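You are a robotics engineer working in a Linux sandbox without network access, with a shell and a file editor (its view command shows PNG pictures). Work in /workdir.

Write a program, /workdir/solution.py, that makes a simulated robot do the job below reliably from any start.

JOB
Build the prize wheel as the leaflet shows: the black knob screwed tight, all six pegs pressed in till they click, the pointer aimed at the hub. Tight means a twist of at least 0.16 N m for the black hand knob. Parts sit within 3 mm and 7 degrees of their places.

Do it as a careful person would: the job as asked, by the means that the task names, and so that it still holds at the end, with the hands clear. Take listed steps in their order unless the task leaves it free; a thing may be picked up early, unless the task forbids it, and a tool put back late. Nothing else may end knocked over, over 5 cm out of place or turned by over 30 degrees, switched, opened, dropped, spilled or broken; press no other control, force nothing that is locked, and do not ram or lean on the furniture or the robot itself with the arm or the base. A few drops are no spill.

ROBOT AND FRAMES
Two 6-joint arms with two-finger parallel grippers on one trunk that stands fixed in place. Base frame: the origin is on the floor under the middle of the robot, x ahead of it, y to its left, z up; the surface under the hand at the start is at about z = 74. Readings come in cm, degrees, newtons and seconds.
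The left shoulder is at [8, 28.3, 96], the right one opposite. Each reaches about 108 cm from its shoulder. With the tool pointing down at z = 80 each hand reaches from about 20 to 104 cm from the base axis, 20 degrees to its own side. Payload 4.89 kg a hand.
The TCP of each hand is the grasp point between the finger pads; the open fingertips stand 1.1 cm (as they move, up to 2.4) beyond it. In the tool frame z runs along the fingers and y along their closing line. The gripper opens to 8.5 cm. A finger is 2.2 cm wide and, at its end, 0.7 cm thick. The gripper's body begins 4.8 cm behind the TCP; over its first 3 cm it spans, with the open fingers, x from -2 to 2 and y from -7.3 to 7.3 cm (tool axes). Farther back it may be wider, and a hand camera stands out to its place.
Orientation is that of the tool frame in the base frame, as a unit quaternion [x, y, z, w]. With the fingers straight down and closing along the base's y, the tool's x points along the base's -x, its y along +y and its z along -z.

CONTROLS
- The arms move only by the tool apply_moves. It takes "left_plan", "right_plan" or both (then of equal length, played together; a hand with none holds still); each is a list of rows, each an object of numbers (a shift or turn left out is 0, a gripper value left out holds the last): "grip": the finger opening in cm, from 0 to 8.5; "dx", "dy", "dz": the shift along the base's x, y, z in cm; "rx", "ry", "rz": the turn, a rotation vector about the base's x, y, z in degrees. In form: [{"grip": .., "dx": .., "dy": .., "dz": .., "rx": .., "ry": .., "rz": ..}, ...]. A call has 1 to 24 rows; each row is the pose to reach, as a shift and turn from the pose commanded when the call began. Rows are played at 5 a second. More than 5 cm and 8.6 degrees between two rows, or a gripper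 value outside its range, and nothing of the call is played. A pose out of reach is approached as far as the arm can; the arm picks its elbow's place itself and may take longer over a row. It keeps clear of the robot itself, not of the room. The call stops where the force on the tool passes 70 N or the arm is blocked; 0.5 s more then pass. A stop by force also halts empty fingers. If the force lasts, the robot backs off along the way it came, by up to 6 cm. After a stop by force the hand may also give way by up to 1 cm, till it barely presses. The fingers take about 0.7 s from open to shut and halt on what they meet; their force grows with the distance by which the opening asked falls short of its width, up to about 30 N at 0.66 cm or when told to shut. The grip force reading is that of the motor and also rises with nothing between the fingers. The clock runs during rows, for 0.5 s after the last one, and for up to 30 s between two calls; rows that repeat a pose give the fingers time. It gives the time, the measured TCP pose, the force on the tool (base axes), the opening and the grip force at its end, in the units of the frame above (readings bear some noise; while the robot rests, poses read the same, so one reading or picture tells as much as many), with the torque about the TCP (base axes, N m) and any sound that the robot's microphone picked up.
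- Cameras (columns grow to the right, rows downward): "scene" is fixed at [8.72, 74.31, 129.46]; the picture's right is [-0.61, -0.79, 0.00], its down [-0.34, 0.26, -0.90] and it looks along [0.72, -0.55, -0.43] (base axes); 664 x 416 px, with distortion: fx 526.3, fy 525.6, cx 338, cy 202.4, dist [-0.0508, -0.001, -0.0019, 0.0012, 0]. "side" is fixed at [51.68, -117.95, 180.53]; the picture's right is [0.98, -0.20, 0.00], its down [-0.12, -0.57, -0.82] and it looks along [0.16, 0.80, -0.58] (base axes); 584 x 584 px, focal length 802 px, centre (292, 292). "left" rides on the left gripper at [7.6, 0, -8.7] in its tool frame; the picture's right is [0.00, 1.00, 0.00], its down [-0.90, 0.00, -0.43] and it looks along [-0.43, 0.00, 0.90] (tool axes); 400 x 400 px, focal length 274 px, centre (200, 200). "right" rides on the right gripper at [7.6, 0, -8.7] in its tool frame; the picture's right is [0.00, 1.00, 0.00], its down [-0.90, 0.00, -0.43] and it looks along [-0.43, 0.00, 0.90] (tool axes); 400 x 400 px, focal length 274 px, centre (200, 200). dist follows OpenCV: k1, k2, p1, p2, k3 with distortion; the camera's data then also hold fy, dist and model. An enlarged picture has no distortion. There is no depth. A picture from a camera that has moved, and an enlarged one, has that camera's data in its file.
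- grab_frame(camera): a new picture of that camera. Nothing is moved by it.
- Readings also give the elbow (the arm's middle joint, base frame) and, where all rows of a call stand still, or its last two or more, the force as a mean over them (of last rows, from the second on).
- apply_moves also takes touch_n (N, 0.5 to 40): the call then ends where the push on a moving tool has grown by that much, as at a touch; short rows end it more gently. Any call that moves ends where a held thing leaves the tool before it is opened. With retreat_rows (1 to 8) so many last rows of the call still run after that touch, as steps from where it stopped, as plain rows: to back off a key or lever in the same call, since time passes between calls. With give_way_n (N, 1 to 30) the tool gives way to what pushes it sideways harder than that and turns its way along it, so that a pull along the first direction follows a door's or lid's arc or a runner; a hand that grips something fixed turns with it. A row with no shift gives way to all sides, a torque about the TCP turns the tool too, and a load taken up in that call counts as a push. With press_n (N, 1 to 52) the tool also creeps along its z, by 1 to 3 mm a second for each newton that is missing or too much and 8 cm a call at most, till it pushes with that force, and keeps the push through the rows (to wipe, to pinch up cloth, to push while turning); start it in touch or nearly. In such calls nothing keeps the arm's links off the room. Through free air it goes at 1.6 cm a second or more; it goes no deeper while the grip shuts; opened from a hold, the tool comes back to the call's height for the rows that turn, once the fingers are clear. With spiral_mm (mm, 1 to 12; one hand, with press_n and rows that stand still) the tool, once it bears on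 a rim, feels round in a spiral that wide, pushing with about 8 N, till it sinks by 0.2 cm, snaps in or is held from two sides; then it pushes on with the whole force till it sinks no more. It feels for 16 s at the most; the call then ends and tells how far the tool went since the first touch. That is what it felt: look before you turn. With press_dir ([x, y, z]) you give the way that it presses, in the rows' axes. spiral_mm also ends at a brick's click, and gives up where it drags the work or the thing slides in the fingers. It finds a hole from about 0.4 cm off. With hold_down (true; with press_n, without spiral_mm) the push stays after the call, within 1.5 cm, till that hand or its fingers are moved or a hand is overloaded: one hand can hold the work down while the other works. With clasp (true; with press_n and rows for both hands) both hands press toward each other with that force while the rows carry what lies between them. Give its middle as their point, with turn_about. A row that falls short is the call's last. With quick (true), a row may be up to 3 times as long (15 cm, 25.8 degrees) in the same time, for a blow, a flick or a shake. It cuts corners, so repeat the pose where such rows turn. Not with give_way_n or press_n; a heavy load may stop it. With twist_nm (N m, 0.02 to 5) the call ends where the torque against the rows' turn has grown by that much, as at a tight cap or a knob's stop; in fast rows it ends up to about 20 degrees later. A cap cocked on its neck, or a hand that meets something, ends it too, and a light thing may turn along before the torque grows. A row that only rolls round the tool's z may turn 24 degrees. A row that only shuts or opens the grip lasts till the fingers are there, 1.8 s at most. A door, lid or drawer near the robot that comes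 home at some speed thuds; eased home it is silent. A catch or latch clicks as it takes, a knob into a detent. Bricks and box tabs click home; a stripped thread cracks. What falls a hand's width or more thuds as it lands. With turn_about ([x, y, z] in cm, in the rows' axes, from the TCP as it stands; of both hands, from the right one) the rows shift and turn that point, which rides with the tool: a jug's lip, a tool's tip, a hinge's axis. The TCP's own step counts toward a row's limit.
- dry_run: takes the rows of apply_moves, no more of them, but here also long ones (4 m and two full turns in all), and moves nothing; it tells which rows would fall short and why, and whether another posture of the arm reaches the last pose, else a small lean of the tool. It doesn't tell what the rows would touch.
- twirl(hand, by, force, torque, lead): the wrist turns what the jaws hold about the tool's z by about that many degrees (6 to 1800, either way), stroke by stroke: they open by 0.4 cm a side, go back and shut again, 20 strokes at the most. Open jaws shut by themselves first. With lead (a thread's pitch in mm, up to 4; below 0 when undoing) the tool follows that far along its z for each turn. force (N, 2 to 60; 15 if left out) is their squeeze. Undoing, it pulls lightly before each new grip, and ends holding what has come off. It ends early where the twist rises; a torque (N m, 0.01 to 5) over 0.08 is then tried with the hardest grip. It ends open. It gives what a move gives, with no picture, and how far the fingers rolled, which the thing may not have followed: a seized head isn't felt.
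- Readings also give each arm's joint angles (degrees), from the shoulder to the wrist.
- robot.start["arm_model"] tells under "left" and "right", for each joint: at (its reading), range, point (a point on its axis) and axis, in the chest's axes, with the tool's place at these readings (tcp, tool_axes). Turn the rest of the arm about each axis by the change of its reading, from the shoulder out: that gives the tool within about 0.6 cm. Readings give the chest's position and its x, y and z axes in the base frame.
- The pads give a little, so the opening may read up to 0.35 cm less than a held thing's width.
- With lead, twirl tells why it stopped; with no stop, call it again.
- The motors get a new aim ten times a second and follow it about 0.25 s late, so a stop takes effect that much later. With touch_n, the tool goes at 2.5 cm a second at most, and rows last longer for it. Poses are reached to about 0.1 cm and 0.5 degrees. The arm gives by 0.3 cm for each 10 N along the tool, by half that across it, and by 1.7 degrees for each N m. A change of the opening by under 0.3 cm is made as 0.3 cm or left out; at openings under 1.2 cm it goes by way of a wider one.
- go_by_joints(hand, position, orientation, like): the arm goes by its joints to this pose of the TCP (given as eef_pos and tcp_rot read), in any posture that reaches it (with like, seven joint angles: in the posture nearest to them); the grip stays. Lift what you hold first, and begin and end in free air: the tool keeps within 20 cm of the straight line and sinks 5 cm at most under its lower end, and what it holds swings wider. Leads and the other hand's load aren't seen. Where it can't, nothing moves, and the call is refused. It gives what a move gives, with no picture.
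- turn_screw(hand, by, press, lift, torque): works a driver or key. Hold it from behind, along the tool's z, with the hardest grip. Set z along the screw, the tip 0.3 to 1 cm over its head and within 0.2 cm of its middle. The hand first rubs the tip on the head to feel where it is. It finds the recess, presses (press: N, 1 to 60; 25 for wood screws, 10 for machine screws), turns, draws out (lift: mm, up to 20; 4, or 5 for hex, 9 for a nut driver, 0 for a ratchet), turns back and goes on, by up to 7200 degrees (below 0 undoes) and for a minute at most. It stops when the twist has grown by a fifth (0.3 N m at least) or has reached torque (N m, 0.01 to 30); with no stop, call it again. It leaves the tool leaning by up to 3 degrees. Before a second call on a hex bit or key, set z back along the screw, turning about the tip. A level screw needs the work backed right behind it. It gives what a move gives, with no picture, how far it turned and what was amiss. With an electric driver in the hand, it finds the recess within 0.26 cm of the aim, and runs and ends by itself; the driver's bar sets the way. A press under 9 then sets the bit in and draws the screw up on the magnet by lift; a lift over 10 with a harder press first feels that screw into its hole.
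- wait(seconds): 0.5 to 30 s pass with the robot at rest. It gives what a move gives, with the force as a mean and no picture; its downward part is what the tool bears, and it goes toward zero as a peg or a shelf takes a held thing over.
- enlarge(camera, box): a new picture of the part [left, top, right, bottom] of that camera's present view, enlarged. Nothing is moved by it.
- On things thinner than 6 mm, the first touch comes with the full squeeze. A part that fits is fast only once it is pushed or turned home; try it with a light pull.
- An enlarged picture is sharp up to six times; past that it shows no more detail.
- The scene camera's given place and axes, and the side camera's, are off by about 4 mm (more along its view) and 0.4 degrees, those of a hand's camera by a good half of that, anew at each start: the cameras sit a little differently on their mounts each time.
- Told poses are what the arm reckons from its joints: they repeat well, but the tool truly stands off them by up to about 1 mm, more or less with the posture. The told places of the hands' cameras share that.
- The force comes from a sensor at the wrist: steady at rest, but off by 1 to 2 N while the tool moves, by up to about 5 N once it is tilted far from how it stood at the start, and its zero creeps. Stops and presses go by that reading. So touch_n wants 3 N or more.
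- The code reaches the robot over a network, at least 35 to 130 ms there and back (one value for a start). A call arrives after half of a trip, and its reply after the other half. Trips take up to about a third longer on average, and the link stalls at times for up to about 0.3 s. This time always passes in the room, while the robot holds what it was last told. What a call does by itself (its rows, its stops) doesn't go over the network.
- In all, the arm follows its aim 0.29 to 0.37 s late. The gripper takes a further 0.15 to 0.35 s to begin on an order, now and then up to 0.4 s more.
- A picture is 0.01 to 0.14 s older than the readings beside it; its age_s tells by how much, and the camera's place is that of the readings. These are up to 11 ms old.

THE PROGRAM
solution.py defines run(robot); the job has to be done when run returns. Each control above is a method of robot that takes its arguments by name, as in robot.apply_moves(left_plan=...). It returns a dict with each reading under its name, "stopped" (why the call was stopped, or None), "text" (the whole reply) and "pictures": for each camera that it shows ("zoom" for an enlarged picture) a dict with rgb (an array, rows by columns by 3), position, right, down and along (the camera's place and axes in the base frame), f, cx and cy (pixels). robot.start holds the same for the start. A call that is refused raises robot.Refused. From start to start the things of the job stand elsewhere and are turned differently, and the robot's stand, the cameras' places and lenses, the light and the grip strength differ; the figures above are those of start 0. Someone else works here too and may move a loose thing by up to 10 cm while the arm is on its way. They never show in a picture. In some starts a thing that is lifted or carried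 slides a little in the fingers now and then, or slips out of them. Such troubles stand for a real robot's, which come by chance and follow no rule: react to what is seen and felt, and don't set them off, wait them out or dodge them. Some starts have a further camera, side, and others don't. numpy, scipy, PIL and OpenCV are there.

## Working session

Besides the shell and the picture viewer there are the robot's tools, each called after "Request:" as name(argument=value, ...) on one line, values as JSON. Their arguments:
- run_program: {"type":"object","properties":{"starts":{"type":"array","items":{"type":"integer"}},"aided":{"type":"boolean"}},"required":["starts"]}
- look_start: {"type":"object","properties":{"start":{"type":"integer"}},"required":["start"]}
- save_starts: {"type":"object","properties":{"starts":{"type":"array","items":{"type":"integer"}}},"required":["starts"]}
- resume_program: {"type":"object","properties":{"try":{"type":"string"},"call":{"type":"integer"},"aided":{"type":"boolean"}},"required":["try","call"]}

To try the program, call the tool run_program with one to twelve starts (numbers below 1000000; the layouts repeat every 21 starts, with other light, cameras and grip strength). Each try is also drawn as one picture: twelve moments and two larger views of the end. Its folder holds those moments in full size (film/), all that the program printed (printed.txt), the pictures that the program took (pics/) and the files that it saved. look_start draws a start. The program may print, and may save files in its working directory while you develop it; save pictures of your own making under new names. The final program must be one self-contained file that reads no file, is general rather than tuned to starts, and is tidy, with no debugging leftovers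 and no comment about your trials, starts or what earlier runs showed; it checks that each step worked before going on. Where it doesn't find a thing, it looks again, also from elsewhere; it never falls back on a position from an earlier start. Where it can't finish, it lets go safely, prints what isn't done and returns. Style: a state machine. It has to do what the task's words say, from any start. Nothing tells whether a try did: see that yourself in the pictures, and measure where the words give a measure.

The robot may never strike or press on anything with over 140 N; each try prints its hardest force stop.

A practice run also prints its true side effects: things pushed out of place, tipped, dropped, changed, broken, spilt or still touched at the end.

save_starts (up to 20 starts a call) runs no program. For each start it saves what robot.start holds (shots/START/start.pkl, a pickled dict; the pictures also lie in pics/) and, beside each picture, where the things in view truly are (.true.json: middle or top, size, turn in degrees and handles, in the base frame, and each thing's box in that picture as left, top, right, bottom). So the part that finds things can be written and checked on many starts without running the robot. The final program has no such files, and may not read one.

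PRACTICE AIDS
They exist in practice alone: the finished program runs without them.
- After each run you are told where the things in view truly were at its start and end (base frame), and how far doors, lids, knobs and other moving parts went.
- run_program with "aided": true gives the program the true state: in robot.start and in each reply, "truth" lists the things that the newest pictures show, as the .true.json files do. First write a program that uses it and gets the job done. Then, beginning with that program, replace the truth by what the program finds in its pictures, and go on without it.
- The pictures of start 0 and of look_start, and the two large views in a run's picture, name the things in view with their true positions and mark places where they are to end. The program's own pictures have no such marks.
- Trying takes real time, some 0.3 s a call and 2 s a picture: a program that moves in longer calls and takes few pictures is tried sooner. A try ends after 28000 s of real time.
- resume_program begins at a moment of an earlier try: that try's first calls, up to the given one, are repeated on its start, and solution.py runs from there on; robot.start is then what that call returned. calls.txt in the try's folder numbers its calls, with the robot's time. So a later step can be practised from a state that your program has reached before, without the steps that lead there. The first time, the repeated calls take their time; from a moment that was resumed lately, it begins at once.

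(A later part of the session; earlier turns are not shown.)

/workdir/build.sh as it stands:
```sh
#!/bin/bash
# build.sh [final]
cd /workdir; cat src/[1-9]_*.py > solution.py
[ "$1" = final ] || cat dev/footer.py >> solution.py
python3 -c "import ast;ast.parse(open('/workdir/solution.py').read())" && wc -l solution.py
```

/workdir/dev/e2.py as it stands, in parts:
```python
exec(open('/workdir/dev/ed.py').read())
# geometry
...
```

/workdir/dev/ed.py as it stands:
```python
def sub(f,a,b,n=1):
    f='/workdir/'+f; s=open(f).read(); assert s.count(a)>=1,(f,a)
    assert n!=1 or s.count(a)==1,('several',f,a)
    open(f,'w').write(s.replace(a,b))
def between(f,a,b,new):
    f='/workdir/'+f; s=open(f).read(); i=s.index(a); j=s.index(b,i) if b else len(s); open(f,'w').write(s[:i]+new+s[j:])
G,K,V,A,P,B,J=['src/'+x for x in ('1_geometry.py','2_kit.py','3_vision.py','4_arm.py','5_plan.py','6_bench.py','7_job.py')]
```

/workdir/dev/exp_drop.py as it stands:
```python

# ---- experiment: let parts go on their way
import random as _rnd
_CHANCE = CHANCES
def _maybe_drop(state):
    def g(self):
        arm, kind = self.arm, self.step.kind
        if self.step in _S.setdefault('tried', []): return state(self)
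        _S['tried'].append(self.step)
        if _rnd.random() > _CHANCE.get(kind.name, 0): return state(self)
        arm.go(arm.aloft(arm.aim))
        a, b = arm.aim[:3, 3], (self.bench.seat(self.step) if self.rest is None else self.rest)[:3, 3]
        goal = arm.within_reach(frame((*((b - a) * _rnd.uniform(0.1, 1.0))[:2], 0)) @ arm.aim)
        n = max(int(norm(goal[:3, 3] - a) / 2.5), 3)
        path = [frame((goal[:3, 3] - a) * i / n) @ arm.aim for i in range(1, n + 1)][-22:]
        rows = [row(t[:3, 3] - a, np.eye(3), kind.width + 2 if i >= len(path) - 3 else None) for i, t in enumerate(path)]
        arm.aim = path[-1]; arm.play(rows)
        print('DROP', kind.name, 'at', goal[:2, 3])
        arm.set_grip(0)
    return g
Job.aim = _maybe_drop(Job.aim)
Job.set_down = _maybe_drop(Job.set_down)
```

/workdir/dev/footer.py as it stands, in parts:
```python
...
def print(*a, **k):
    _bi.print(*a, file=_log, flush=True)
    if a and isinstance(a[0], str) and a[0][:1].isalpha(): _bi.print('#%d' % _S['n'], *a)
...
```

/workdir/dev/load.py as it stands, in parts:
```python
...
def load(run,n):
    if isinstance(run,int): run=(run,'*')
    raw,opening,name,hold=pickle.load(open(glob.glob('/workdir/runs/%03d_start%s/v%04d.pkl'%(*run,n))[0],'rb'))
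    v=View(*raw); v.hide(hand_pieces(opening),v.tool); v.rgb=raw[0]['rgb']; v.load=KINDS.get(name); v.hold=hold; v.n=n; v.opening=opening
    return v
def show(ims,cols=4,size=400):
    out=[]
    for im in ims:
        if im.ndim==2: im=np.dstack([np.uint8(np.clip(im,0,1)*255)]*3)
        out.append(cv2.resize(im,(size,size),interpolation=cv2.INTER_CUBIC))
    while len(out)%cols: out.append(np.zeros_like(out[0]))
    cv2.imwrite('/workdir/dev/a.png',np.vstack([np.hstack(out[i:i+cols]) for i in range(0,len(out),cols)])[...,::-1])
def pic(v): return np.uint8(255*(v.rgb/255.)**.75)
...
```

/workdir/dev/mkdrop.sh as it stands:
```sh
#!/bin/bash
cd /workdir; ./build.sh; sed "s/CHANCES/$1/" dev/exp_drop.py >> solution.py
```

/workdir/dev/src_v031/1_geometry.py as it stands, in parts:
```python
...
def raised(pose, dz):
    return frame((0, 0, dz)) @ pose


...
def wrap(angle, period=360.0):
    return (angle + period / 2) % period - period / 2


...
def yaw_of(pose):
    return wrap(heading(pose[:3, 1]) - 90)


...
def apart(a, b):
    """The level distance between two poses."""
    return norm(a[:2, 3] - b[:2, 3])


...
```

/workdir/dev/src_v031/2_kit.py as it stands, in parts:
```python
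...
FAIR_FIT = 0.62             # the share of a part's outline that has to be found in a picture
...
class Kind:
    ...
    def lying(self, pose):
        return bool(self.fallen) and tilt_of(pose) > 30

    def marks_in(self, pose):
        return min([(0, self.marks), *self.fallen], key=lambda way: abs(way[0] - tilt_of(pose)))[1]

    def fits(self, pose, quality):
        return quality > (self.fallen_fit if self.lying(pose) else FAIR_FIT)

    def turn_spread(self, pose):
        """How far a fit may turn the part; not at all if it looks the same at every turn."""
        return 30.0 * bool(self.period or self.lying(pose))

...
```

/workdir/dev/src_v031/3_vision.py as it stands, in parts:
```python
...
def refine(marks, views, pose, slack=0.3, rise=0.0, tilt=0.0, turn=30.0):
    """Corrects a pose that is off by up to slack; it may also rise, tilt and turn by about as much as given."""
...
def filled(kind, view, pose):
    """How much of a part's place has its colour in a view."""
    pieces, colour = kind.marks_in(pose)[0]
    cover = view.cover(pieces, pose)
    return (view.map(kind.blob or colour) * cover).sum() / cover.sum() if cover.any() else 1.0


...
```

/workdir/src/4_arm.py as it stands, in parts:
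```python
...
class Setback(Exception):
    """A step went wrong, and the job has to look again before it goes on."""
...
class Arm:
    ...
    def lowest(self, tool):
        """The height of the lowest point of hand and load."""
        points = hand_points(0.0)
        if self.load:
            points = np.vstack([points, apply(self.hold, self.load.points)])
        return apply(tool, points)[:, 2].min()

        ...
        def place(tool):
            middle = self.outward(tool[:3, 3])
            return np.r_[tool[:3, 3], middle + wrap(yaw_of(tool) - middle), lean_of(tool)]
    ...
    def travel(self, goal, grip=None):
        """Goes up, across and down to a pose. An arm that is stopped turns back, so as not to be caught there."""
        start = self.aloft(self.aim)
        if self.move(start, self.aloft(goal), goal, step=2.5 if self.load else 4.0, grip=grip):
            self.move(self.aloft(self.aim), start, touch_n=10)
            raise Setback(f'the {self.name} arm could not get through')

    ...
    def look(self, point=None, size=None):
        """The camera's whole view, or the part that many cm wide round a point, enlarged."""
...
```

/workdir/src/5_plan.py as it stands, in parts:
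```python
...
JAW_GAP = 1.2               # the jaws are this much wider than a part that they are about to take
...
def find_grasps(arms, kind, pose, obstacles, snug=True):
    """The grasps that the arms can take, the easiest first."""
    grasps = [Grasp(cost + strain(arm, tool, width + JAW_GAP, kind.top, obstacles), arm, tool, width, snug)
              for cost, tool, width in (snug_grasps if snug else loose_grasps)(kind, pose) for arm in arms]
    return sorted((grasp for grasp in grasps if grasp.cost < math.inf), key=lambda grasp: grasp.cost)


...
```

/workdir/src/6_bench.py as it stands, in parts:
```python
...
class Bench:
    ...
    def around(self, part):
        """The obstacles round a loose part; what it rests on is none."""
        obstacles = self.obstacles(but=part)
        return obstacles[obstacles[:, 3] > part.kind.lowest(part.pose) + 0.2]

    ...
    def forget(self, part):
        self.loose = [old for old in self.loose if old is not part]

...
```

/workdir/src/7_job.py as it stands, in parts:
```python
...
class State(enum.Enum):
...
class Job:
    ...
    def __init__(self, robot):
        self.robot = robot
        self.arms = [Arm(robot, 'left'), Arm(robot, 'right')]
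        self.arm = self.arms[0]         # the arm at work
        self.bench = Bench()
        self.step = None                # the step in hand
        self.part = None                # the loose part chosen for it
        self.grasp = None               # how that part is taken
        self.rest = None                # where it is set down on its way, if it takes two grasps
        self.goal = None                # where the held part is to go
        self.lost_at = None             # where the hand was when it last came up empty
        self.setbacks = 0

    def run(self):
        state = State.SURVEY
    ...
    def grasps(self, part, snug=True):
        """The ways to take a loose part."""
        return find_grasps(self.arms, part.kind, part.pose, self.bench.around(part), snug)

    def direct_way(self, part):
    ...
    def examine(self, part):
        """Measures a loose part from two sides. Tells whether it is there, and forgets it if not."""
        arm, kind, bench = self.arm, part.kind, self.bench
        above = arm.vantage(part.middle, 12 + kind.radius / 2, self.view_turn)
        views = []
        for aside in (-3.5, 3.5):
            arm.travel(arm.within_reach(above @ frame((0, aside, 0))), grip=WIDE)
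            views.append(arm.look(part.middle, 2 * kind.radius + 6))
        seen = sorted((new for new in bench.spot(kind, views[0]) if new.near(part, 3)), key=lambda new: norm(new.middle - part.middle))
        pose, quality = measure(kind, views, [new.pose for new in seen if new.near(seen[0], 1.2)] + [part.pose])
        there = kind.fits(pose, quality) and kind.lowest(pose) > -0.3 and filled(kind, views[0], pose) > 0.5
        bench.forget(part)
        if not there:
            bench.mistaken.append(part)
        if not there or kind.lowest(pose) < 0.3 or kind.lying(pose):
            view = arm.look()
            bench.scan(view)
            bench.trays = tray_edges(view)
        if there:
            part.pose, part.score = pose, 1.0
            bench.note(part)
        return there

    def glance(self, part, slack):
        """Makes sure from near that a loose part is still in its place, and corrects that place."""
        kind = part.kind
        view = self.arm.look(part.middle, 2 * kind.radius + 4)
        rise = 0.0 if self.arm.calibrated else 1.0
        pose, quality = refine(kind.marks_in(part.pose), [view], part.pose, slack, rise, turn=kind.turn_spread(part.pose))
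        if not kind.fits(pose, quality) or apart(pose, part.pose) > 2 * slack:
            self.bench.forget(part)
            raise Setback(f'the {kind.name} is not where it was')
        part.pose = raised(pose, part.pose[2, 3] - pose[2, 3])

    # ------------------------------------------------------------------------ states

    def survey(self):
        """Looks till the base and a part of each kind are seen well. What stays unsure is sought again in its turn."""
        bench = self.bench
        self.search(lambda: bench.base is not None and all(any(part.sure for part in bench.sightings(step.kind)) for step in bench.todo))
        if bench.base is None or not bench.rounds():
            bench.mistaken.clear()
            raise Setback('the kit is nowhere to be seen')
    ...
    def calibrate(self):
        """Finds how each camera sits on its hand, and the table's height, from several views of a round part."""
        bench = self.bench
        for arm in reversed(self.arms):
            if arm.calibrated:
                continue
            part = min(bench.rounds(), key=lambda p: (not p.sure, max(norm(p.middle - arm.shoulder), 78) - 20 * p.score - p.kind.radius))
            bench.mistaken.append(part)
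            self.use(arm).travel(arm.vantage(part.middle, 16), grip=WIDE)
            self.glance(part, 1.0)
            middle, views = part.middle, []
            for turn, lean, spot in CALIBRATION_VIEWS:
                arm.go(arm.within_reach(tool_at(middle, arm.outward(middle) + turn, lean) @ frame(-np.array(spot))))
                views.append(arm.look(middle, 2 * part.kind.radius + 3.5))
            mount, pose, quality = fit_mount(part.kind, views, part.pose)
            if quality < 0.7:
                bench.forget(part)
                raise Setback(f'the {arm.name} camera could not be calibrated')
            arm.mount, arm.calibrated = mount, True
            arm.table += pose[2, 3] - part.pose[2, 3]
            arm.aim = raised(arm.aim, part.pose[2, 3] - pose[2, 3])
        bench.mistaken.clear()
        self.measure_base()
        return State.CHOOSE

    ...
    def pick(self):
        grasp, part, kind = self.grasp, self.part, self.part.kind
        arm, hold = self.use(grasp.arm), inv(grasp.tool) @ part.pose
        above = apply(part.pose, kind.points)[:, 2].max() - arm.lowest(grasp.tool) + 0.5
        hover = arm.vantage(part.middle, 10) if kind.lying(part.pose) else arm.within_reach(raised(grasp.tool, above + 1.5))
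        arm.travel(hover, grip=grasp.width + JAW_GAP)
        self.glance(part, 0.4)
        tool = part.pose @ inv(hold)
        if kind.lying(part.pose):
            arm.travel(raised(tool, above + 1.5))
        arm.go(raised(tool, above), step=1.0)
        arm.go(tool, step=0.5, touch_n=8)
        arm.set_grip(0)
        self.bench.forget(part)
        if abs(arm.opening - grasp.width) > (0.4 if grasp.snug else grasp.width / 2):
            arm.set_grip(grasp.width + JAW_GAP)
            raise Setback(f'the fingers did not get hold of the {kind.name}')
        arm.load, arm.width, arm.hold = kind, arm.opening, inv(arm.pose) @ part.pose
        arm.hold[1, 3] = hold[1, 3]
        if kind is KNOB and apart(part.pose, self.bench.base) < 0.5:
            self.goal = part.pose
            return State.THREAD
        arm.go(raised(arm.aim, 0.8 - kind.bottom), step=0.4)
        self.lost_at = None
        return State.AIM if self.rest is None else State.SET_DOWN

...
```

```bash
cd /workdir && sed -n '/#144 /,/#166 /p' runs/035_start57/log.txt | grep -v "^   #.*o8\.[45]. *$" | grep -v "off_cloth\|painted" | cut -c1-200 | tail -22; echo; sed -n '/#116 /,/#160 /p' runs/035_start58/log.txt | grep -v "^   #.*o8\.[45]. *$" | grep -v "off_cloth\|painted" | cut -c1-200 | tail -32; echo; sed -n '/#376 /,/#383 /p' runs/035_start55/log.txt | cut -c1-250
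```

```text
   #144 t255 r  [82.53 3.57 12.83 y45.2 l2.9] F[-0.2 -0.3 -0.4] T[0.06, -0.04, 0.0] o0.00  
aim: the washer slipped out of the fingers
== recover washer  cpu 25
   #145 t256 r {'touch_n': 7} [82.53 3.57 12.82 y45.2 l2.9] F[-0.2 -0.2 -0.4] T[0.04, -0.04, -0.01] o0.00  
        -> [81.47 7.85 2.80 y-95.7 t0.0]
        -> [81.42 7.83 0.00 y-93.4 t0.0]
        -> [81.42 7.83 -0.00 y-93.4 t0.0]
== choose washer  cpu 29
== find washer  cpu 29
      measure v159 washer 2 guesses -> [83.91 -2.14 2.05 y0.0 t0.0] q1.00
   chose [83.91 -2.14 2.05 y0.0 t0.0] 1.00 of ['84,-2,2.0:1.00']
== plan washer  cpu 30
   grasp left [83.91 -2.14 4.40 y-75.0 l-0.0] 2.0 True False
== pick washer  cpu 30
   #162 t289 l  [83.91 -2.15 6.97 y-75.0 l-0.2] F[ 0.  -0.3  0.2] T[0.04, 0.01, 0.02] o4.03  
   #163 t290 l  [83.90 -2.12 6.94 y-75.0 l-0.2] F[-0.1 -0.3  0.5] T[0.04, 0.0, 0.02] o4.03  
      fit v164 brass q0.61 [ 0.01  0.07 -0.    0.    0.   -0.  ]
        -> [83.92 -2.07 2.05 y0.0 t0.0]
pick: the washer is not where it was
== recover washer  cpu 30
   #165 t293 l {'touch_n': 7} [83.89 -2.11 12.77 y-75.0 l-0.2] F[-0.1  0.3 -0.3] T[-0.03, 0.02, -0.01] o4.03  

        -> [88.95 19.35 0.00 y-93.7 t0.0]
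== choose washer  cpu 105
== find washer  cpu 105
      measure v418 washer 2 guesses -> [88.46 -2.80 2.95 y-10.6 t46.7] q0.63
   chose [88.46 -2.80 2.95 y-10.6 t46.7] 1.00 of ['88,-3,3.0:1.00']
== plan washer  cpu 111
   grasp right [88.28 -3.06 4.80 y79.4 l15.0] 7.4 False [70.00 4.52 1.02 y-100.6 t46.7]
== pick washer  cpu 114
   #424 t909 r  [73.55 -17.36 17.27 y44.1 l10.1] F[-0.5  0.3 -1.3] T[0.0, -0.1, -0.01] o3.88  
   #425 t912 r  [88.28 -3.00 8.81 y79.4 l15.0] F[-0.8  1.3  0.1] T[-0.16, -0.09, 0.01] o3.88  
      fit v426 brass q0.27 [-0.01 -0.2   0.    0.    0.    0.  ]
        -> [88.45 -3.00 2.95 y-10.6 t46.7]
pick: the washer is not where it was
== recover washer  cpu 114
   #427 t915 r {'touch_n': 7} [88.29 -3.02 12.89 y79.3 l14.9] F[-0.8  1.  -1.3] T[-0.07, -0.11, -0.01] o3.88  
        -> [88.98 19.34 2.80 y-94.3 t0.0]
        -> [88.98 19.37 0.00 y-93.6 t0.0]
        -> [88.98 19.37 0.00 y-93.6 t0.0]
== choose washer  cpu 118
== find washer  cpu 118
      measure v457 washer 1 guesses -> [88.78 -1.85 1.83 y-0.1 t9.3] q0.38
   chose [88.59 -2.29 2.05 y0.0 t0.0] 0.74 of []
== find washer  cpu 124
      measure v485 washer 2 guesses -> [68.77 72.22 -0.13 y-1.4 t20.2] q0.55
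   chose [68.83 73.25 0.00 y0.0 t0.0] 0.67 of ['69,66,0.0:0.66']
== find washer  cpu 134
      measure v490 washer 2 guesses -> [68.79 66.77 -0.15 y-1.9 t21.5] q0.57
   chose [68.61 66.48 0.00 y0.0 t0.0] 0.66 of []
== find washer  cpu 135
find: the washer is nowhere to be seen
== leave washer  cpu 144
not done: washer, knob, peg, peg, peg, peg, peg, peg, post, pointer

   #376 t814 l {'touch_n': 8} [76.17 -8.35 4.29 y-30.1 l-0.1] F[ 0.1  0.7 -0.5] T[-0.13, -0.01, -0.01] o2.47  
   #377 t816 l  [76.17 -8.35 4.30 y-30.1 l-0.1] F[ 0.1  0.8 -0.1] T[-0.13, -0.02, -0.01] o1.29  
   #378 t818 l  [76.18 -8.37 5.97 y-30.1 l-0.1] F[-0.1  0.6  0.3] T[-0.09, -0.03, -0.05] o1.29  
== aim peg  cpu 61
   #379 t822 l  [86.69 13.60 10.48 y-6.9 l-0.1] F[0.2 1.1 0.4] T[-0.2, 0.0, -0.02] o1.29  
      fit v380 dark q1.00 [ 0.08  0.02  0.   -0.   -0.    0.  ]
        -> [86.82 13.57 3.80 y-96.7 t0.0]
== insert peg  cpu 61
   #381 t824 l  [86.74 13.65 8.46 y-6.9 l-0.1] F[-0.2  0.9  0.4] T[-0.16, -0.05, -0.04] o1.29  
   #382 t826 l {'touch_n': 5} [86.82 13.59 6.89 y-6.9 l-0.1] F[ 0.   0.4 -0.4] T[-0.08, -0.03, -0.05] o0.00 STOP stopped in row 9 (left hand): touch 
insert: the peg slipped out of the fingers
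== recover peg  cpu 61
   #383 t829 l {'touch_n': 7} [86.81 13.63 12.72 y-6.9 l-0.1] F[-0.1  0.8 -0.8] T[-0.16, -0.04, -0.05] o0.00  
```

```bash
cd /workdir && python3 - <<'EOF'
exec(open('/workdir/dev/load.py').read())
ims=[pic(load((35,57),n)) for n in (159,161,164)]+[cv2.imread(glob.glob('/workdir/runs/035_start57/f0164*')[0])[...,::-1]]
ims+=[pic(load((35,58),n)) for n in (418,420,426)]+[cv2.imread(glob.glob('/workdir/runs/035_start58/f0426*')[0])[...,::-1]]
show(ims,cols=4,size=340)
EOF
sed -n '/#116 /,/#160 /p' runs/035_start58/log.txt | grep "measure\|chose\|grasp\|brass" | head -8 | cut -c1-200
```

```text
      measure v145 washer 2 guesses -> [88.27 -2.61 3.34 y6.0 t73.8] q0.94
   chose [88.27 -2.61 3.34 y6.0 t73.8] 1.00 of ['88,-3,3.3:1.00']
   grasp right [88.26 -2.85 4.93 y-84.0 l0.0] 9.5 False [65.37 7.23 1.34 y126.0 t73.8]
      fit v153 brass q0.61 [ 0.   -0.16 -0.    0.   -0.   -0.  ]
      measure v184 washer 1 guesses -> [88.77 -1.84 1.91 y-0.1 t8.0] q0.37
   chose [88.63 -2.30 2.05 y0.0 t0.0] 0.77 of []
      measure v212 washer 2 guesses -> [68.79 72.21 -0.16 y-1.6 t21.0] q0.56
   chose [68.83 73.23 0.00 y0.0 t0.0] 0.68 of ['69,66,0.0:0.66']
```

View /workdir/dev/a.png

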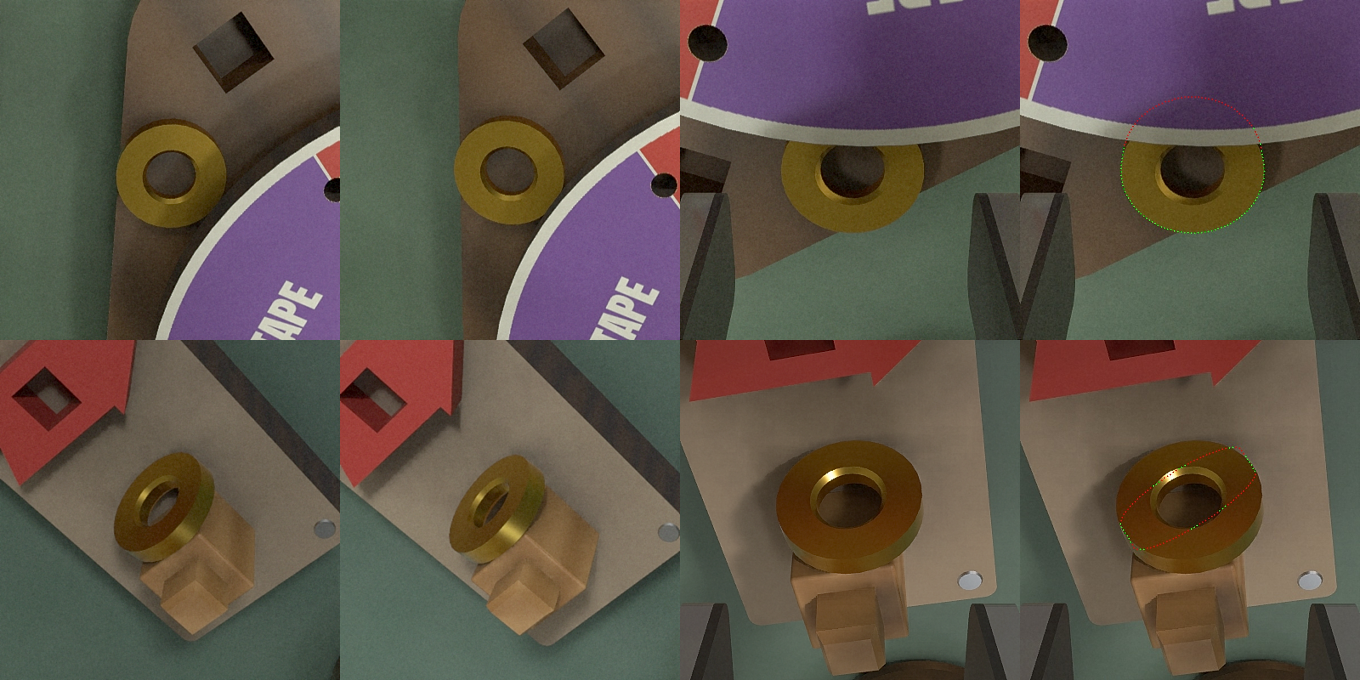

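```bash
cd /workdir && python3 - <<'EOF'
import glob,re,numpy as np,collections
d=[]
for f in sorted(glob.glob('/workdir/runs/0[23][0-9]_*/log.txt')):
    st=''
    for l in open(f):
        if l.startswith('=='): st,kind=(l.split()+[''])[1:3]
        m=re.match(r'\s+fit v(\d+) (\w+) q(\S+) \[(.*)\]',l)
        if m and st=='pick' and float(m[3])<.7 and 'start57' not in f: v=np.array(m[4].split(),float); d.append((float(m[3]),kind,round(float(np.hypot(*v[:2])),2),f.split('/')[-2][:3]+'/'+f.split('start')[1].split('/')[0],m[1]))
for x in sorted(d): print(*x,end=' | ')
EOF
cat > /tmp/e.py <<'EOF'
exec(open('/workdir/dev/ed.py').read())
sub(J,"        if not kind.fits(pose, quality) or apart(pose, part.pose) > 2 * slack:","        if quality < (0.45 if self.arm.calibrated else FAIR_FIT) or apart(pose, part.pose) > 2 * slack:")
sub(J,'''        """The ways to take a loose part."""
        return find_grasps(self.arms, part.kind, part.pose, self.bench.around(part), snug)
''','''        """The ways to take a loose part, the easiest first; one from a side that was tried in vain counts as harder."""
        grasps = find_grasps(self.arms, part.kind, part.pose, self.bench.around(part), snug)
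        for grasp in grasps:
            grasp.cost += 3 * sum(abs(wrap(yaw_of(grasp.tool) - yaw)) < 40 for yaw in self.tried[1:])
        return sorted(grasps, key=lambda grasp: grasp.cost)
''')
sub(J,"        self.setbacks = 0\n\n    def run","        self.tried = []                 # the hand's headings in the picks since the last good one\n        self.setbacks = 0\n\n    def run")
sub(J,"        arm.travel(hover, grip=grasp.width + JAW_GAP)\n","        self.tried.append(yaw_of(grasp.tool))\n        arm.travel(hover, grip=grasp.width + JAW_GAP)\n")
sub(J,"        self.lost_at = None\n        return State.AIM","        self.lost_at, self.tried = None, []\n        return State.AIM")
sub(P,'''    """The grasps that the arms can take, the easiest first."""''','''    """The grasps that the arms can take."""''')
sub(P,"    return sorted((grasp for grasp in grasps if grasp.cost < math.inf), key=lambda grasp: grasp.cost)","    return [grasp for grasp in grasps if grasp.cost < math.inf]")
EOF
grep -n "find_grasps\|easiest(" src/*.py | cut -c1-170
```

```text
0.0 disc 0.03 021/17 67 | 0.0 knob 0.02 021/14 141 | 0.0 knob 0.07 032/31 121 | 0.02 wheel 0.78 034/42 68 | 0.27 washer 0.2 035/58 426 | 0.3 washer 0.16 035/58 292 | 0.32 knob 0.15 022/15 217 | 0.33 knob 0.18 022/15 896 | 0.35 knob 0.17 023/15 274 | 0.35 knob 0.26 023/15 386 | 0.38 knob 0.31 022/17 552 | 0.4 knob 0.26 023/15 440 | 0.41 knob 0.33 022/17 1295 | 0.41 knob 0.36 022/17 1023 | 0.51 knob 0.17 023/15 709 | 0.55 peg 0.03 030/24 232 | 0.56 knob 0.07 021/14 516 | 0.56 knob 0.09 021/14 260 | 0.56 knob 0.11 023/15 412 | 0.57 peg 0.02 030/27 735 | 0.59 knob 0.25 023/15 1198 | 0.61 washer 0.16 035/58 153 | 0.62 knob 0.01 023/19 169 | 0.62 knob 0.07 022/16 171 | 0.63 wheel 0.04 022/17 86 | 0.64 knob 0.02 035/55 223 | 0.65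 washer 0.02 023/15 140 | 0.67 knob 0.06 021/14 701 | 0.67 knob 0.1 024/32 500 | src/5_plan.py:86:def find_grasps(arms, kind, pose, obstacles, snug=True):
src/5_plan.py:126:def easiest(grasps, kind, pose, goal, obstacles):
src/5_plan.py:145:    return easiest(find_grasps(arms, kind, pose, obstacles), kind, pose, goal, obstacles)[0]
src/5_plan.py:157:            cost, grasp = easiest(options, kind, pose, rest, obstacles)
src/7_job.py:108:        return find_grasps(self.arms, part.kind, part.pose, self.bench.around(part), snug)
src/7_job.py:112:        return easiest(self.grasps(part), part.kind, part.pose, self.bench.seat(self.step), self.bench.obstacles(but=part))
src/7_job.py:250:        grasps = handle and find_grasps(self.arms, handle.kind, bench.seat(handle), clear_of(bench.base[:, 3], bench.obstacles()))
```

```bash
cd /workdir && cat > /tmp/e.py <<'EOF'
exec(open('/workdir/dev/ed.py').read())
between(J,"    def glance(self, part, slack):","    # ------------------------------------------------------------------------ states",'''    def glance(self, part, slack, rise=0.0, fair=0.4):
        """Makes sure from near that a loose part is still in its place, and corrects that place."""
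        kind = part.kind
        view = self.arm.look(part.middle, 2 * kind.radius + 4)
        pose, quality = refine(kind.marks_in(part.pose), [view], part.pose, slack, rise, turn=kind.turn_spread(part.pose))
        if quality < fair or apart(pose, part.pose) > 2 * slack:
            self.bench.forget(part)
            raise Setback(f'the {kind.name} is not where it was')
        part.pose = raised(pose, part.pose[2, 3] - pose[2, 3])

''')
sub(J,"self.glance(part, 1.0)","self.glance(part, 1.0, rise=1.0, fair=FAIR_FIT)")
sub(J,'''        """The ways to take a loose part."""
        return find_grasps(self.arms, part.kind, part.pose, self.bench.around(part), snug)
''','''        """The ways to take a loose part, the easiest first; one from a side that was tried in vain counts as harder."""
        grasps = find_grasps(self.arms, part.kind, part.pose, self.bench.around(part), snug)
        for grasp in grasps:
            grasp.cost += 3 * sum(abs(wrap(yaw_of(grasp.tool) - yaw)) < 40 for yaw in self.tried)
        return sorted(grasps, key=lambda grasp: grasp.cost)
''')
sub(J,"        self.setbacks = 0\n\n    def run","        self.tried = []                 # the hand's headings in the picks since the last good one\n        self.setbacks = 0\n\n    def run")
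sub(J,"        arm.travel(hover, grip=grasp.width + JAW_GAP)\n","        self.tried.append(yaw_of(grasp.tool))\n        arm.travel(hover, grip=grasp.width + JAW_GAP)\n")
sub(J,"        self.lost_at = None\n        return State.AIM","        self.lost_at, self.tried = None, []\n        return State.AIM")
sub(J,"there = kind.fits(pose, quality) and kind.lowest(pose) > -0.3 and filled(kind, views[0], pose) > 0.5","fair = kind.fallen_fit if kind.lying(pose) else FAIR_FIT\n        there = quality > fair and kind.lowest(pose) > -0.3 and filled(kind, views[0], pose) > 0.5")
between(K,"    def fits(self, pose, quality):","    def turn_spread","")
EOF
python3 /tmp/e.py && grep -n "\.fits(" src/*.py; 
# drops right after the lift or on the way, as the natural ones were seen to happen
sed -i 's/_rnd.uniform(0.1, 1.0)/_rnd.choice((0.03, _rnd.uniform(0.1, 1.0)))/' dev/exp_drop.py; dev/mkdrop.sh "dict(disc=.3,wheel=.3,washer=.8,knob=.6,peg=.2,post=1,pointer=1)"
```

```text
1850 solution.py
```

Request:
run_program(starts=[60,61,63,64,65,66,67,68])

```text
start 60: the program ran to its end; ended at 1862 s after 851 calls; force stops 0; side effects: none; picture: runs/036_start60/film.png
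truly, at the start (base frame, cm): walnut wheel base middle [86.0, 13.9, 77.6], turned -5.0 degrees; white bearing disc middle [70.1, 30.7, 74.4], turned -58.0 degrees; rainbow wheel middle [87.8, 41.1, 75.4], turned -113.0 degrees; thick brass washer middle [88.5, -11.5, 76.3], turned -90.0 degrees; square pointer post middle [88.5, -1.3, 77.3], turned -90.0 degrees; red pointer middle [88.1, -6.5, 76.6], turned 0.0 degrees; white wheel peg middle [71.2, -3.4, 76.2], turned -90.0 degrees; white wheel peg middle [75.8, -3.4, 76.2], turned -90.0 degrees; white wheel peg middle [71.2, -8.0, 76.2], turned -90.0 degrees; white wheel peg middle [75.8, -8.0, 76.2], turned -90.0 degrees; white wheel peg middle [71.2, -12.6, 76.2], turned -90.0 degrees; white wheel peg middle [75.8, -12.6, 76.2], turned -90.0 degrees; black hand knob middle [65.6, 7.1, 75.3], turned -10.0 degrees
truly, at the end (base frame, cm): walnut wheel base middle [86.0, 13.9, 77.6], turned -6.0 degrees; white bearing disc middle [84.1, 14.1, 76.4], turned -63.0 degrees; rainbow wheel middle [84.1, 14.1, 78.2], turned -2.0 degrees; thick brass washer middle [84.1, 14.1, 79.8], turned -92.0 degrees; square pointer post middle [65.9, 2.0, 75.0], turned 117.0 degrees; red pointer middle [88.5, -6.6, 76.6], turned 2.0 degrees; white wheel peg middle [76.7, 14.3, 78.5], turned 179.0 degrees; white wheel peg middle [88.1, 20.3, 78.4], turned -62.0 degrees; white wheel peg middle [80.7, 20.6, 78.4], turned -68.0 degrees; white wheel peg middle [80.2, 7.8, 78.4], turned -64.0 degrees; white wheel peg middle [87.5, 7.5, 78.4], turned -76.0 degrees; white wheel peg middle [91.5, 13.8, 78.4], turned -64.0 degrees; black hand knob middle [84.1, 14.1, 81.5], turned 1.0 degrees; gold ball finial middle [68.5, 67.0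, 75.1], turned -90.0 degrees; gold ball finial middle [68.5, 72.5, 75.1], turned -90.0 degrees
#74 DROP wheel at [87.63 40.31]
#75 aim: the wheel slipped out of the fingers
#117 DROP washer at [ 88.23 -10.96]
#118 aim: the washer slipped out of the fingers
#251 DROP peg at [ 71.74 -11.78]
#252 aim: the peg slipped out of the fingers
#321 DROP peg at [71.61 -3.05]
#322 aim: the peg slipped out of the fingers
#455 DROP post at [88.43 -0.85]
#456 aim: the post slipped out of the fingers
#851 not done: post, pointer

start 61: the program ran to its end; ended at 1059 s after 514 calls; force stops 0; side effects: none; picture: runs/036_start61/film.png
truly, at the start (base frame, cm): walnut wheel base middle [83.6, 8.2, 77.6], turned -92.0 degrees; white bearing disc middle [66.3, 15.8, 74.4], turned -151.0 degrees; rainbow wheel middle [79.4, 40.1, 75.4], turned 140.0 degrees; thick brass washer middle [83.5, -21.5, 76.3], turned -90.0 degrees; square pointer post middle [83.5, -11.3, 77.3], turned -90.0 degrees; red pointer middle [83.9, -16.4, 76.6], turned 4.0 degrees; white wheel peg middle [66.2, -13.4, 76.2], turned -90.0 degrees; white wheel peg middle [70.8, -13.4, 76.2], turned -90.0 degrees; white wheel peg middle [66.2, -18.0, 76.2], turned -90.0 degrees; white wheel peg middle [70.8, -18.0, 76.2], turned -90.0 degrees; white wheel peg middle [66.2, -22.6, 76.2], turned -90.0 degrees; white wheel peg middle [70.8, -22.6, 76.2], turned -90.0 degrees; black hand knob middle [66.1, 5.1, 75.3], turned -16.0 degrees
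truly, at the end (base frame, cm): walnut wheel base middle [83.6, 8.2, 77.6], turned -93.0 degrees; white bearing disc middle [83.7, 10.1, 76.4], turned -154.0 degrees; rainbow wheel middle [83.7, 10.1, 78.2], turned -97.0 degrees; thick brass washer middle [83.8, 10.1, 79.8], turned -63.0 degrees; square pointer post middle [83.1, -1.1, 77.2], turned -4.0 degrees; red pointer middle [83.1, -0.7, 79.1], turned -94.0 degrees; white wheel peg middle [82.9, 2.8, 78.4], turned -68.0 degrees; white wheel peg middle [90.5, 13.0, 78.4], turned -67.0 degrees; white wheel peg middle [84.6, 17.5, 78.4], turned -66.0 degrees; white wheel peg middle [77.8, 14.5, 78.4], turned -68.0 degrees; white wheel peg middle [89.7, 5.7, 78.4], turned -67.0 degrees; white wheel peg middle [76.9, 7.2, 78.4], turned -60.0 degrees; black hand knob middle [83.7, 10.1, 81.5], turned -145.0 degrees; gold ball finial middle [63.5, 57.0, 75.1], turned -90.0 degrees; gold ball finial middle [63.5, 62.5, 75.1], turned -90.0 degrees; candy chalkboard middle [63.5, 71.3, 78.4], turned -90.0 degrees
#86 DROP wheel at [79.58 39.18]
#87 aim: the wheel slipped out of the fingers
#131 DROP washer at [83.54  2.62]
#132 aim: the washer slipped out of the fingers
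#176 DROP knob at [74.66  7.56]
#177 aim: the knob slipped out of the fingers
#439 DROP post at [ 83.55 -11.  ]
#440 aim: the post slipped out of the fingers
#481 DROP pointer at [ 84.68 -15.9 ]
#482 aim: the pointer slipped out of the fingers
#514 the prize wheel is built

start 63: the program ran to its end; ended at 988 s after 495 calls; force stops 0; side effects: none; picture: runs/036_start63/film.png
truly, at the start (base frame, cm): walnut wheel base middle [86.4, 18.4, 77.6], turned -108.0 degrees; white bearing disc middle [66.5, 35.2, 74.4], turned 145.0 degrees; rainbow wheel middle [85.4, 54.4, 75.4], turned 4.0 degrees; thick brass washer middle [88.5, -11.5, 76.3], turned -90.0 degrees; square pointer post middle [88.5, -1.3, 77.3], turned -90.0 degrees; red pointer middle [88.1, -6.5, 76.6], turned 0.0 degrees; white wheel peg middle [71.2, -3.4, 76.2], turned -90.0 degrees; white wheel peg middle [75.8, -3.4, 76.2], turned -90.0 degrees; white wheel peg middle [71.2, -8.0, 76.2], turned -90.0 degrees; white wheel peg middle [75.8, -8.0, 76.2], turned -90.0 degrees; white wheel peg middle [71.2, -12.6, 76.2], turned -90.0 degrees; white wheel peg middle [75.8, -12.6, 76.2], turned -90.0 degrees; black hand knob middle [68.5, 12.1, 75.3], turned -141.0 degrees
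truly, at the end (base frame, cm): walnut wheel base middle [86.3, 18.5, 77.6], turned -110.0 degrees; white bearing disc middle [87.0, 20.3, 76.4], turned 140.0 degrees; rainbow wheel middle [87.0, 20.3, 78.2], turned -109.0 degrees; thick brass washer middle [87.0, 20.3, 79.8], turned -49.0 degrees; square pointer post middle [83.2, 9.8, 77.2], turned -110.0 degrees; red pointer middle [83.4, 10.1, 79.1], turned -110.0 degrees; white wheel peg middle [94.3, 21.7, 78.4], turned -51.0 degrees; white wheel peg middle [89.4, 27.3, 78.4], turned -34.0 degrees; white wheel peg middle [84.6, 13.3, 78.4], turned -68.0 degrees; white wheel peg middle [79.8, 18.9, 78.4], turned -68.0 degrees; white wheel peg middle [82.2, 25.9, 78.4], turned 57.0 degrees; white wheel peg middle [91.9, 14.7, 78.4], turned -68.0 degrees; black hand knob middle [87.0, 20.3, 81.5], turned -102.0 degrees; gold ball finial middle [68.5, 67.0, 75.1], turned -90.0 degrees; gold ball finial middle [68.5, 72.5, 75.1], turned -90.0 degrees
#97 DROP washer at [ 88.43 -10.41]
#98 aim: the washer slipped out of the fingers
#310 DROP peg at [ 71.6  -11.49]
#311 aim: the peg slipped out of the fingers
#383 DROP post at [85.89  3.92]
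#384 aim: the post slipped out of the fingers
#464 DROP pointer at [88.51 -6.05]
#465 aim: the pointer slipped out of the fingers
#495 the prize wheel is built

start 64: the program ran to its end; ended at 896 s after 449 calls; force stops 0; side effects: wheel knob on the floor; picture: runs/036_start64/film.png
truly, at the start (base frame, cm): walnut wheel base middle [82.0, 11.5, 77.6], turned -93.0 degrees; white bearing disc middle [68.7, 34.3, 74.4], turned 69.0 degrees; rainbow wheel middle [90.7, 37.7, 75.4], turned -95.0 degrees; thick brass washer middle [88.5, -16.5, 76.3], turned -90.0 degrees; square pointer post middle [88.5, -6.3, 77.3], turned -90.0 degrees; red pointer middle [88.9, -12.0, 76.6], turned 3.0 degrees; white wheel peg middle [71.2, -8.4, 76.2], turned -90.0 degrees; white wheel peg middle [75.8, -8.4, 76.2], turned -90.0 degrees; white wheel peg middle [71.2, -13.0, 76.2], turned -90.0 degrees; white wheel peg middle [75.8, -13.0, 76.2], turned -90.0 degrees; white wheel peg middle [71.2, -17.6, 76.2], turned -90.0 degrees; white wheel peg middle [75.8, -17.6, 76.2], turned -90.0 degrees; black hand knob middle [60.9, 3.1, 75.3], turned -146.0 degrees
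truly, at the end (base frame, cm): walnut wheel base middle [82.0, 11.5, 77.6], turned -93.0 degrees; white bearing disc middle [82.1, 13.4, 76.4], turned 51.0 degrees; rainbow wheel middle [82.2, 13.4, 78.2], turned -93.0 degrees; thick brass washer middle [82.1, 13.4, 79.8], turned -122.0 degrees; square pointer post middle [88.5, -6.3, 77.3], turned -90.0 degrees; red pointer middle [88.9, -12.0, 76.6], turned 3.0 degrees; white wheel peg middle [71.2, -8.4, 76.2], turned -90.0 degrees; white wheel peg middle [75.8, -8.4, 76.2], turned -90.0 degrees; white wheel peg middle [71.2, -13.0, 76.2], turned -90.0 degrees; white wheel peg middle [75.8, -13.0, 76.2], turned -90.0 degrees; white wheel peg middle [71.2, -17.6, 76.2], turned -90.0 degrees; white wheel peg middle [75.8, -17.6, 76.2], turned -90.0 degrees; black hand knob middle [22.4, -68.8, 1.3], turned 115.0 degrees; gold ball finial middle [68.5, 62.0, 75.1], turned -90.0 degrees; gold ball finial middle [68.5, 67.5, 75.1], turned -90.0 degrees; candy chalkboard middle [68.5, 76.3, 78.4], turned -90.0 degrees
#104 DROP washer at [ 88.15 -15.82]
#105 aim: the washer slipped out of the fingers
#150 DROP knob at [61.57  3.44]
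#151 aim: the knob slipped out of the fingers
#235 find: the knob is nowhere to be seen
#303 find: the knob is nowhere to be seen
#380 find: the knob is nowhere to be seen
#448 find: the knob is nowhere to be seen
#449 not done: knob, peg, peg, peg, peg, peg, peg, post, pointer

start 65: the program ran to its end; ended at 1247 s after 647 calls; force stops 0; side effects: none; picture: runs/036_start65/film.png
truly, at the start (base frame, cm): walnut wheel base middle [86.5, 15.8, 77.6], turned -176.0 degrees; white bearing disc middle [73.4, 36.7, 74.4], turned 16.0 degrees; rainbow wheel middle [88.1, 45.7, 75.4], turned 171.0 degrees; thick brass washer middle [88.5, -11.5, 76.3], turned -90.0 degrees; square pointer post middle [88.5, -1.3, 77.3], turned -90.0 degrees; red pointer middle [88.5, -5.6, 76.6], turned -4.0 degrees; white wheel peg middle [71.2, -3.4, 76.2], turned -90.0 degrees; white wheel peg middle [75.8, -3.4, 76.2], turned -90.0 degrees; white wheel peg middle [71.2, -8.0, 76.2], turned -90.0 degrees; white wheel peg middle [75.8, -8.0, 76.2], turned -90.0 degrees; white wheel peg middle [71.2, -12.6, 76.2], turned -90.0 degrees; white wheel peg middle [75.8, -12.6, 76.2], turned -90.0 degrees; black hand knob middle [68.3, 15.3, 75.3], turned -150.0 degrees
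truly, at the end (base frame, cm): walnut wheel base middle [86.4, 15.8, 77.6], turned -177.0 degrees; white bearing disc middle [88.3, 15.9, 76.4], turned 3.0 degrees; rainbow wheel middle [88.3, 15.9, 78.2], turned -174.0 degrees; thick brass washer middle [88.3, 15.9, 79.8], turned -8.0 degrees; square pointer post middle [77.1, 15.4, 77.2], turned -87.0 degrees; red pointer middle [77.5, 15.4, 79.1], turned -177.0 degrees; white wheel peg middle [92.6, 9.9, 78.4], turned -70.0 degrees; white wheel peg middle [95.7, 16.6, 78.5], turned -54.0 degrees; white wheel peg middle [91.4, 22.6, 78.4], turned -69.0 degrees; white wheel peg middle [81.0, 15.2, 78.5], turned -55.0 degrees; white wheel peg middle [85.3, 9.2, 78.4], turned -116.0 degrees; white wheel peg middle [84.0, 21.9, 78.5], turned -113.0 degrees; black hand knob middle [88.3, 15.9, 81.5], turned -108.0 degrees; gold ball finial middle [68.5, 67.0, 75.1], turned -90.0 degrees; gold ball finial middle [68.5, 72.5, 75.1], turned -90.0 degrees
#96 DROP washer at [88.31 -3.48]
#97 aim: the washer slipped out of the fingers
#254 DROP peg at [76.2  -7.41]
#255 aim: the peg slipped out of the fingers
#312 pick: the left arm was stopped on its way
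#330 pick: the left arm was stopped on its way
#367 pick: the left arm was stopped on its way
#476 DROP post at [80.04 10.97]
#477 aim: the post slipped out of the fingers
#543 find: the post is nowhere to be seen
#610 DROP pointer at [84.95  1.47]
#611 aim: the pointer slipped out of the fingers
#647 the prize wheel is built

start 66: the program ran to its end; ended at 2581 s after 1272 calls; force stops 0; side effects: none; picture: runs/036_start66/film.png
truly, at the start (base frame, cm): walnut wheel base middle [87.0, 4.1, 77.6], turned -92.0 degrees; white bearing disc middle [67.1, 12.7, 74.4], turned 119.0 degrees; rainbow wheel middle [77.4, 30.9, 75.4], turned 11.0 degrees; thick brass washer middle [88.5, -25.9, 76.3], turned -89.0 degrees; square pointer post middle [88.5, -16.3, 77.3], turned -90.0 degrees; red pointer middle [88.1, -21.5, 76.6], turned 0.0 degrees; white wheel peg middle [71.2, -18.4, 76.2], turned -90.0 degrees; white wheel peg middle [75.8, -18.4, 76.2], turned -90.0 degrees; white wheel peg middle [71.2, -23.0, 76.2], turned -90.0 degrees; white wheel peg middle [75.8, -23.0, 76.2], turned -90.0 degrees; white wheel peg middle [71.2, -27.6, 76.2], turned -90.0 degrees; white wheel peg middle [75.8, -27.6, 76.2], turned -90.0 degrees; black hand knob middle [68.9, 2.1, 75.3], turned 132.0 degrees
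truly, at the end (base frame, cm): walnut wheel base middle [86.8, 4.2, 77.6], turned -97.0 degrees; white bearing disc middle [87.1, 6.1, 76.4], turned 113.0 degrees; rainbow wheel middle [87.1, 6.1, 78.2], turned -98.0 degrees; thick brass washer middle [87.1, 6.1, 79.8], turned -142.0 degrees; square pointer post middle [88.5, -16.3, 77.3], turned -90.0 degrees; red pointer middle [88.1, -21.5, 76.6], turned 0.0 degrees; white wheel peg middle [93.9, 8.8, 78.4], turned 110.0 degrees; white wheel peg middle [88.1, 13.4, 78.4], turned -82.0 degrees; white wheel peg middle [80.2, 3.3, 78.4], turned 10.0 degrees; white wheel peg middle [80.5, -23.4, 75.5], turned 140.0 degrees; white wheel peg middle [92.9, 1.5, 78.4], turned -66.0 degrees; white wheel peg middle [86.0, -1.3, 78.4], turned -54.0 degrees; black hand knob middle [87.0, 6.0, 81.5], turned 163.0 degrees; gold ball finial middle [68.5, 52.0, 75.1], turned -90.0 degrees; gold ball finial middle [68.5, 57.5, 75.1], turned -90.0 degrees; candy chalkboard middle [68.5, 66.3, 78.4], turned -90.0 degrees
#110 DROP washer at [ 88.31 -24.69]
#111 aim: the washer slipped out of the fingers
#273 DROP peg at [87.81  1.59]
#274 aim: the peg slipped out of the fingers
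#345 DROP peg at [ 71.61 -21.82]
#346 aim: the peg slipped out of the fingers
#417 DROP peg at [ 75.92 -22.21]
#418 aim: the peg slipped out of the fingers
#441 aim: the peg slipped out of the fingers
#607 find: the peg is nowhere to be seen
#797 find: the peg is nowhere to be seen
#953 find: the peg is nowhere to be seen
#1093 find: the peg is nowhere to be seen
#1271 find: the peg is nowhere to be seen
#1272 not done: peg, post, pointer

start 67: the program ran to its end; ended at 1555 s after 769 calls; force stops 0; side effects: none; picture: runs/036_start67/film.png
truly, at the start (base frame, cm): walnut wheel base middle [82.7, 9.7, 77.6], turned -100.0 degrees; white bearing disc middle [60.6, 33.4, 74.4], turned 18.0 degrees; rainbow wheel middle [77.6, 39.0, 75.4], turned -11.0 degrees; thick brass washer middle [83.5, -21.5, 76.3], turned -90.0 degrees; square pointer post middle [83.5, -11.3, 77.3], turned -90.0 degrees; red pointer middle [83.1, -16.5, 76.6], turned 0.0 degrees; white wheel peg middle [66.2, -13.4, 76.2], turned -90.0 degrees; white wheel peg middle [70.8, -13.4, 76.2], turned -90.0 degrees; white wheel peg middle [66.2, -18.0, 76.2], turned -90.0 degrees; white wheel peg middle [70.8, -18.0, 76.2], turned -90.0 degrees; white wheel peg middle [66.2, -22.6, 76.2], turned -90.0 degrees; white wheel peg middle [70.8, -22.6, 76.2], turned -90.0 degrees; black hand knob middle [64.2, 1.5, 75.3], turned -34.0 degrees; gold ball finial middle [63.5, 57.0, 75.1], turned -90.0 degrees; orange candy cup middle [72.5, 60.0, 75.7], turned -90.0 degrees
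truly, at the end (base frame, cm): walnut wheel base middle [82.5, 9.8, 77.6], turned -103.0 degrees; white bearing disc middle [83.0, 11.6, 76.4], turned 2.0 degrees; rainbow wheel middle [83.0, 11.6, 78.2], turned -105.0 degrees; thick brass washer middle [83.0, 11.6, 79.8], turned -75.0 degrees; square pointer post middle [80.4, 0.7, 77.2], turned -13.0 degrees; red pointer middle [80.5, 1.1, 79.1], turned -103.0 degrees; white wheel peg middle [88.2, 6.4, 78.4], turned -76.0 degrees; white wheel peg middle [90.2, 13.5, 78.4], turned -74.0 degrees; white wheel peg middle [77.8, 16.8, 78.4], turned -74.0 degrees; white wheel peg middle [81.1, 4.5, 78.4], turned -76.0 degrees; white wheel peg middle [84.9, 18.7, 78.4], turned -59.0 degrees; white wheel peg middle [75.9, 9.7, 78.4], turned -60.0 degrees; black hand knob middle [83.0, 11.6, 81.5], turned -96.0 degrees; gold ball finial middle [63.5, 57.0, 75.1], turned -90.0 degrees; gold ball finial middle [63.5, 62.5, 75.1], turned -90.0 degrees; orange candy cup middle [72.5, 60.0, 75.7], turned -90.0 degrees
#66 DROP disc at [69.05 25.23]
#67 aim: the disc slipped out of the fingers
#128 DROP washer at [83.21 -9.88]
#129 aim: the washer slipped out of the fingers
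#173 DROP knob at [64.78  1.78]
#174 aim: the knob slipped out of the fingers
#347 DROP peg at [ 66.79 -21.4 ]
#348 aim: the peg slipped out of the fingers
#435 DROP post at [ 83.46 -10.91]
#436 aim: the post slipped out of the fingers
#531 find: the post is nowhere to be seen
#596 find: the post is nowhere to be seen
#671 find: the post is nowhere to be seen
#736 DROP pointer at [81.68 -5.62]
#737 aim: the pointer slipped out of the fingers
#769 the prize wheel is built

start 68: the program ran to its end; ended at 1423 s after 733 calls; force stops 0; side effects: none; picture: runs/036_start68/film.png
truly, at the start (base frame, cm): walnut wheel base middle [86.5, 4.4, 77.6], turned -98.0 degrees; white bearing disc middle [66.7, 32.5, 74.4], turned -134.0 degrees; rainbow wheel middle [87.5, 37.0, 75.4], turned -136.0 degrees; thick brass washer middle [88.5, -21.5, 76.3], turned -90.0 degrees; square pointer post middle [88.5, -11.3, 77.3], turned -90.0 degrees; red pointer middle [88.1, -16.5, 76.6], turned 0.0 degrees; white wheel peg middle [71.2, -13.4, 76.2], turned -90.0 degrees; white wheel peg middle [75.8, -13.4, 76.2], turned -90.0 degrees; white wheel peg middle [71.2, -18.0, 76.2], turned -90.0 degrees; white wheel peg middle [75.8, -18.0, 76.2], turned -90.0 degrees; white wheel peg middle [71.2, -22.6, 76.2], turned -90.0 degrees; white wheel peg middle [75.8, -22.6, 76.2], turned -90.0 degrees; black hand knob middle [68.3, 4.4, 75.3], turned 140.0 degrees
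truly, at the end (base frame, cm): walnut wheel base middle [86.5, 4.4, 77.6], turned -98.0 degrees; white bearing disc middle [86.8, 6.3, 76.4], turned -142.0 degrees; rainbow wheel middle [86.7, 6.3, 78.2], turned -101.0 degrees; thick brass washer middle [86.7, 6.3, 79.8], turned 19.0 degrees; square pointer post middle [85.1, -4.8, 77.2], turned -98.0 degrees; red pointer middle [85.2, -4.4, 79.1], turned -98.0 degrees; white wheel peg middle [79.7, 3.9, 78.4], turned 80.0 degrees; white wheel peg middle [93.8, 8.7, 78.4], turned -73.0 degrees; white wheel peg middle [85.3, -1.0, 78.4], turned -87.0 degrees; white wheel peg middle [81.2, 11.2, 78.4], turned -163.0 degrees; white wheel peg middle [92.3, 1.4, 78.4], turned -71.0 degrees; white wheel peg middle [88.2, 13.5, 78.4], turned -72.0 degrees; black hand knob middle [86.7, 6.3, 81.5], turned 152.0 degrees; gold ball finial middle [68.5, 57.0, 75.1], turned -90.0 degrees; gold ball finial middle [68.5, 62.5, 75.1], turned -90.0 degrees; orange candy cup middle [77.5, 60.0, 75.7], turned -90.0 degrees
#54 DROP disc at [68.92 29.55]
#55 aim: the disc slipped out of the fingers
#118 DROP washer at [ 88.07 -16.65]
#119 aim: the washer slipped out of the fingers
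#165 DROP knob at [75.83  5.12]
#166 aim: the knob slipped out of the fingers
#278 DROP peg at [ 71.57 -21.6 ]
#279 aim: the peg slipped out of the fingers
#350 DROP peg at [ 76.1  -21.97]
#351 aim: the peg slipped out of the fingers
#378 pick: the fingers did not get hold of the peg
#416 press: the peg has fallen out of its hole
#486 DROP peg at [ 71.71 -12.6 ]
#487 aim: the peg slipped out of the fingers
#533 DROP peg at [ 75.95 -17.4 ]
#534 aim: the peg slipped out of the fingers
#585 DROP peg at [66.23  0.16]
#586 set_down: the peg slipped out of the fingers
#634 DROP post at [86.83 -8.14]
#635 aim: the post slipped out of the fingers
#700 DROP pointer at [ 88.86 -16.21]
#701 aim: the pointer slipped out of the fingers
#733 the prize wheel is built
```

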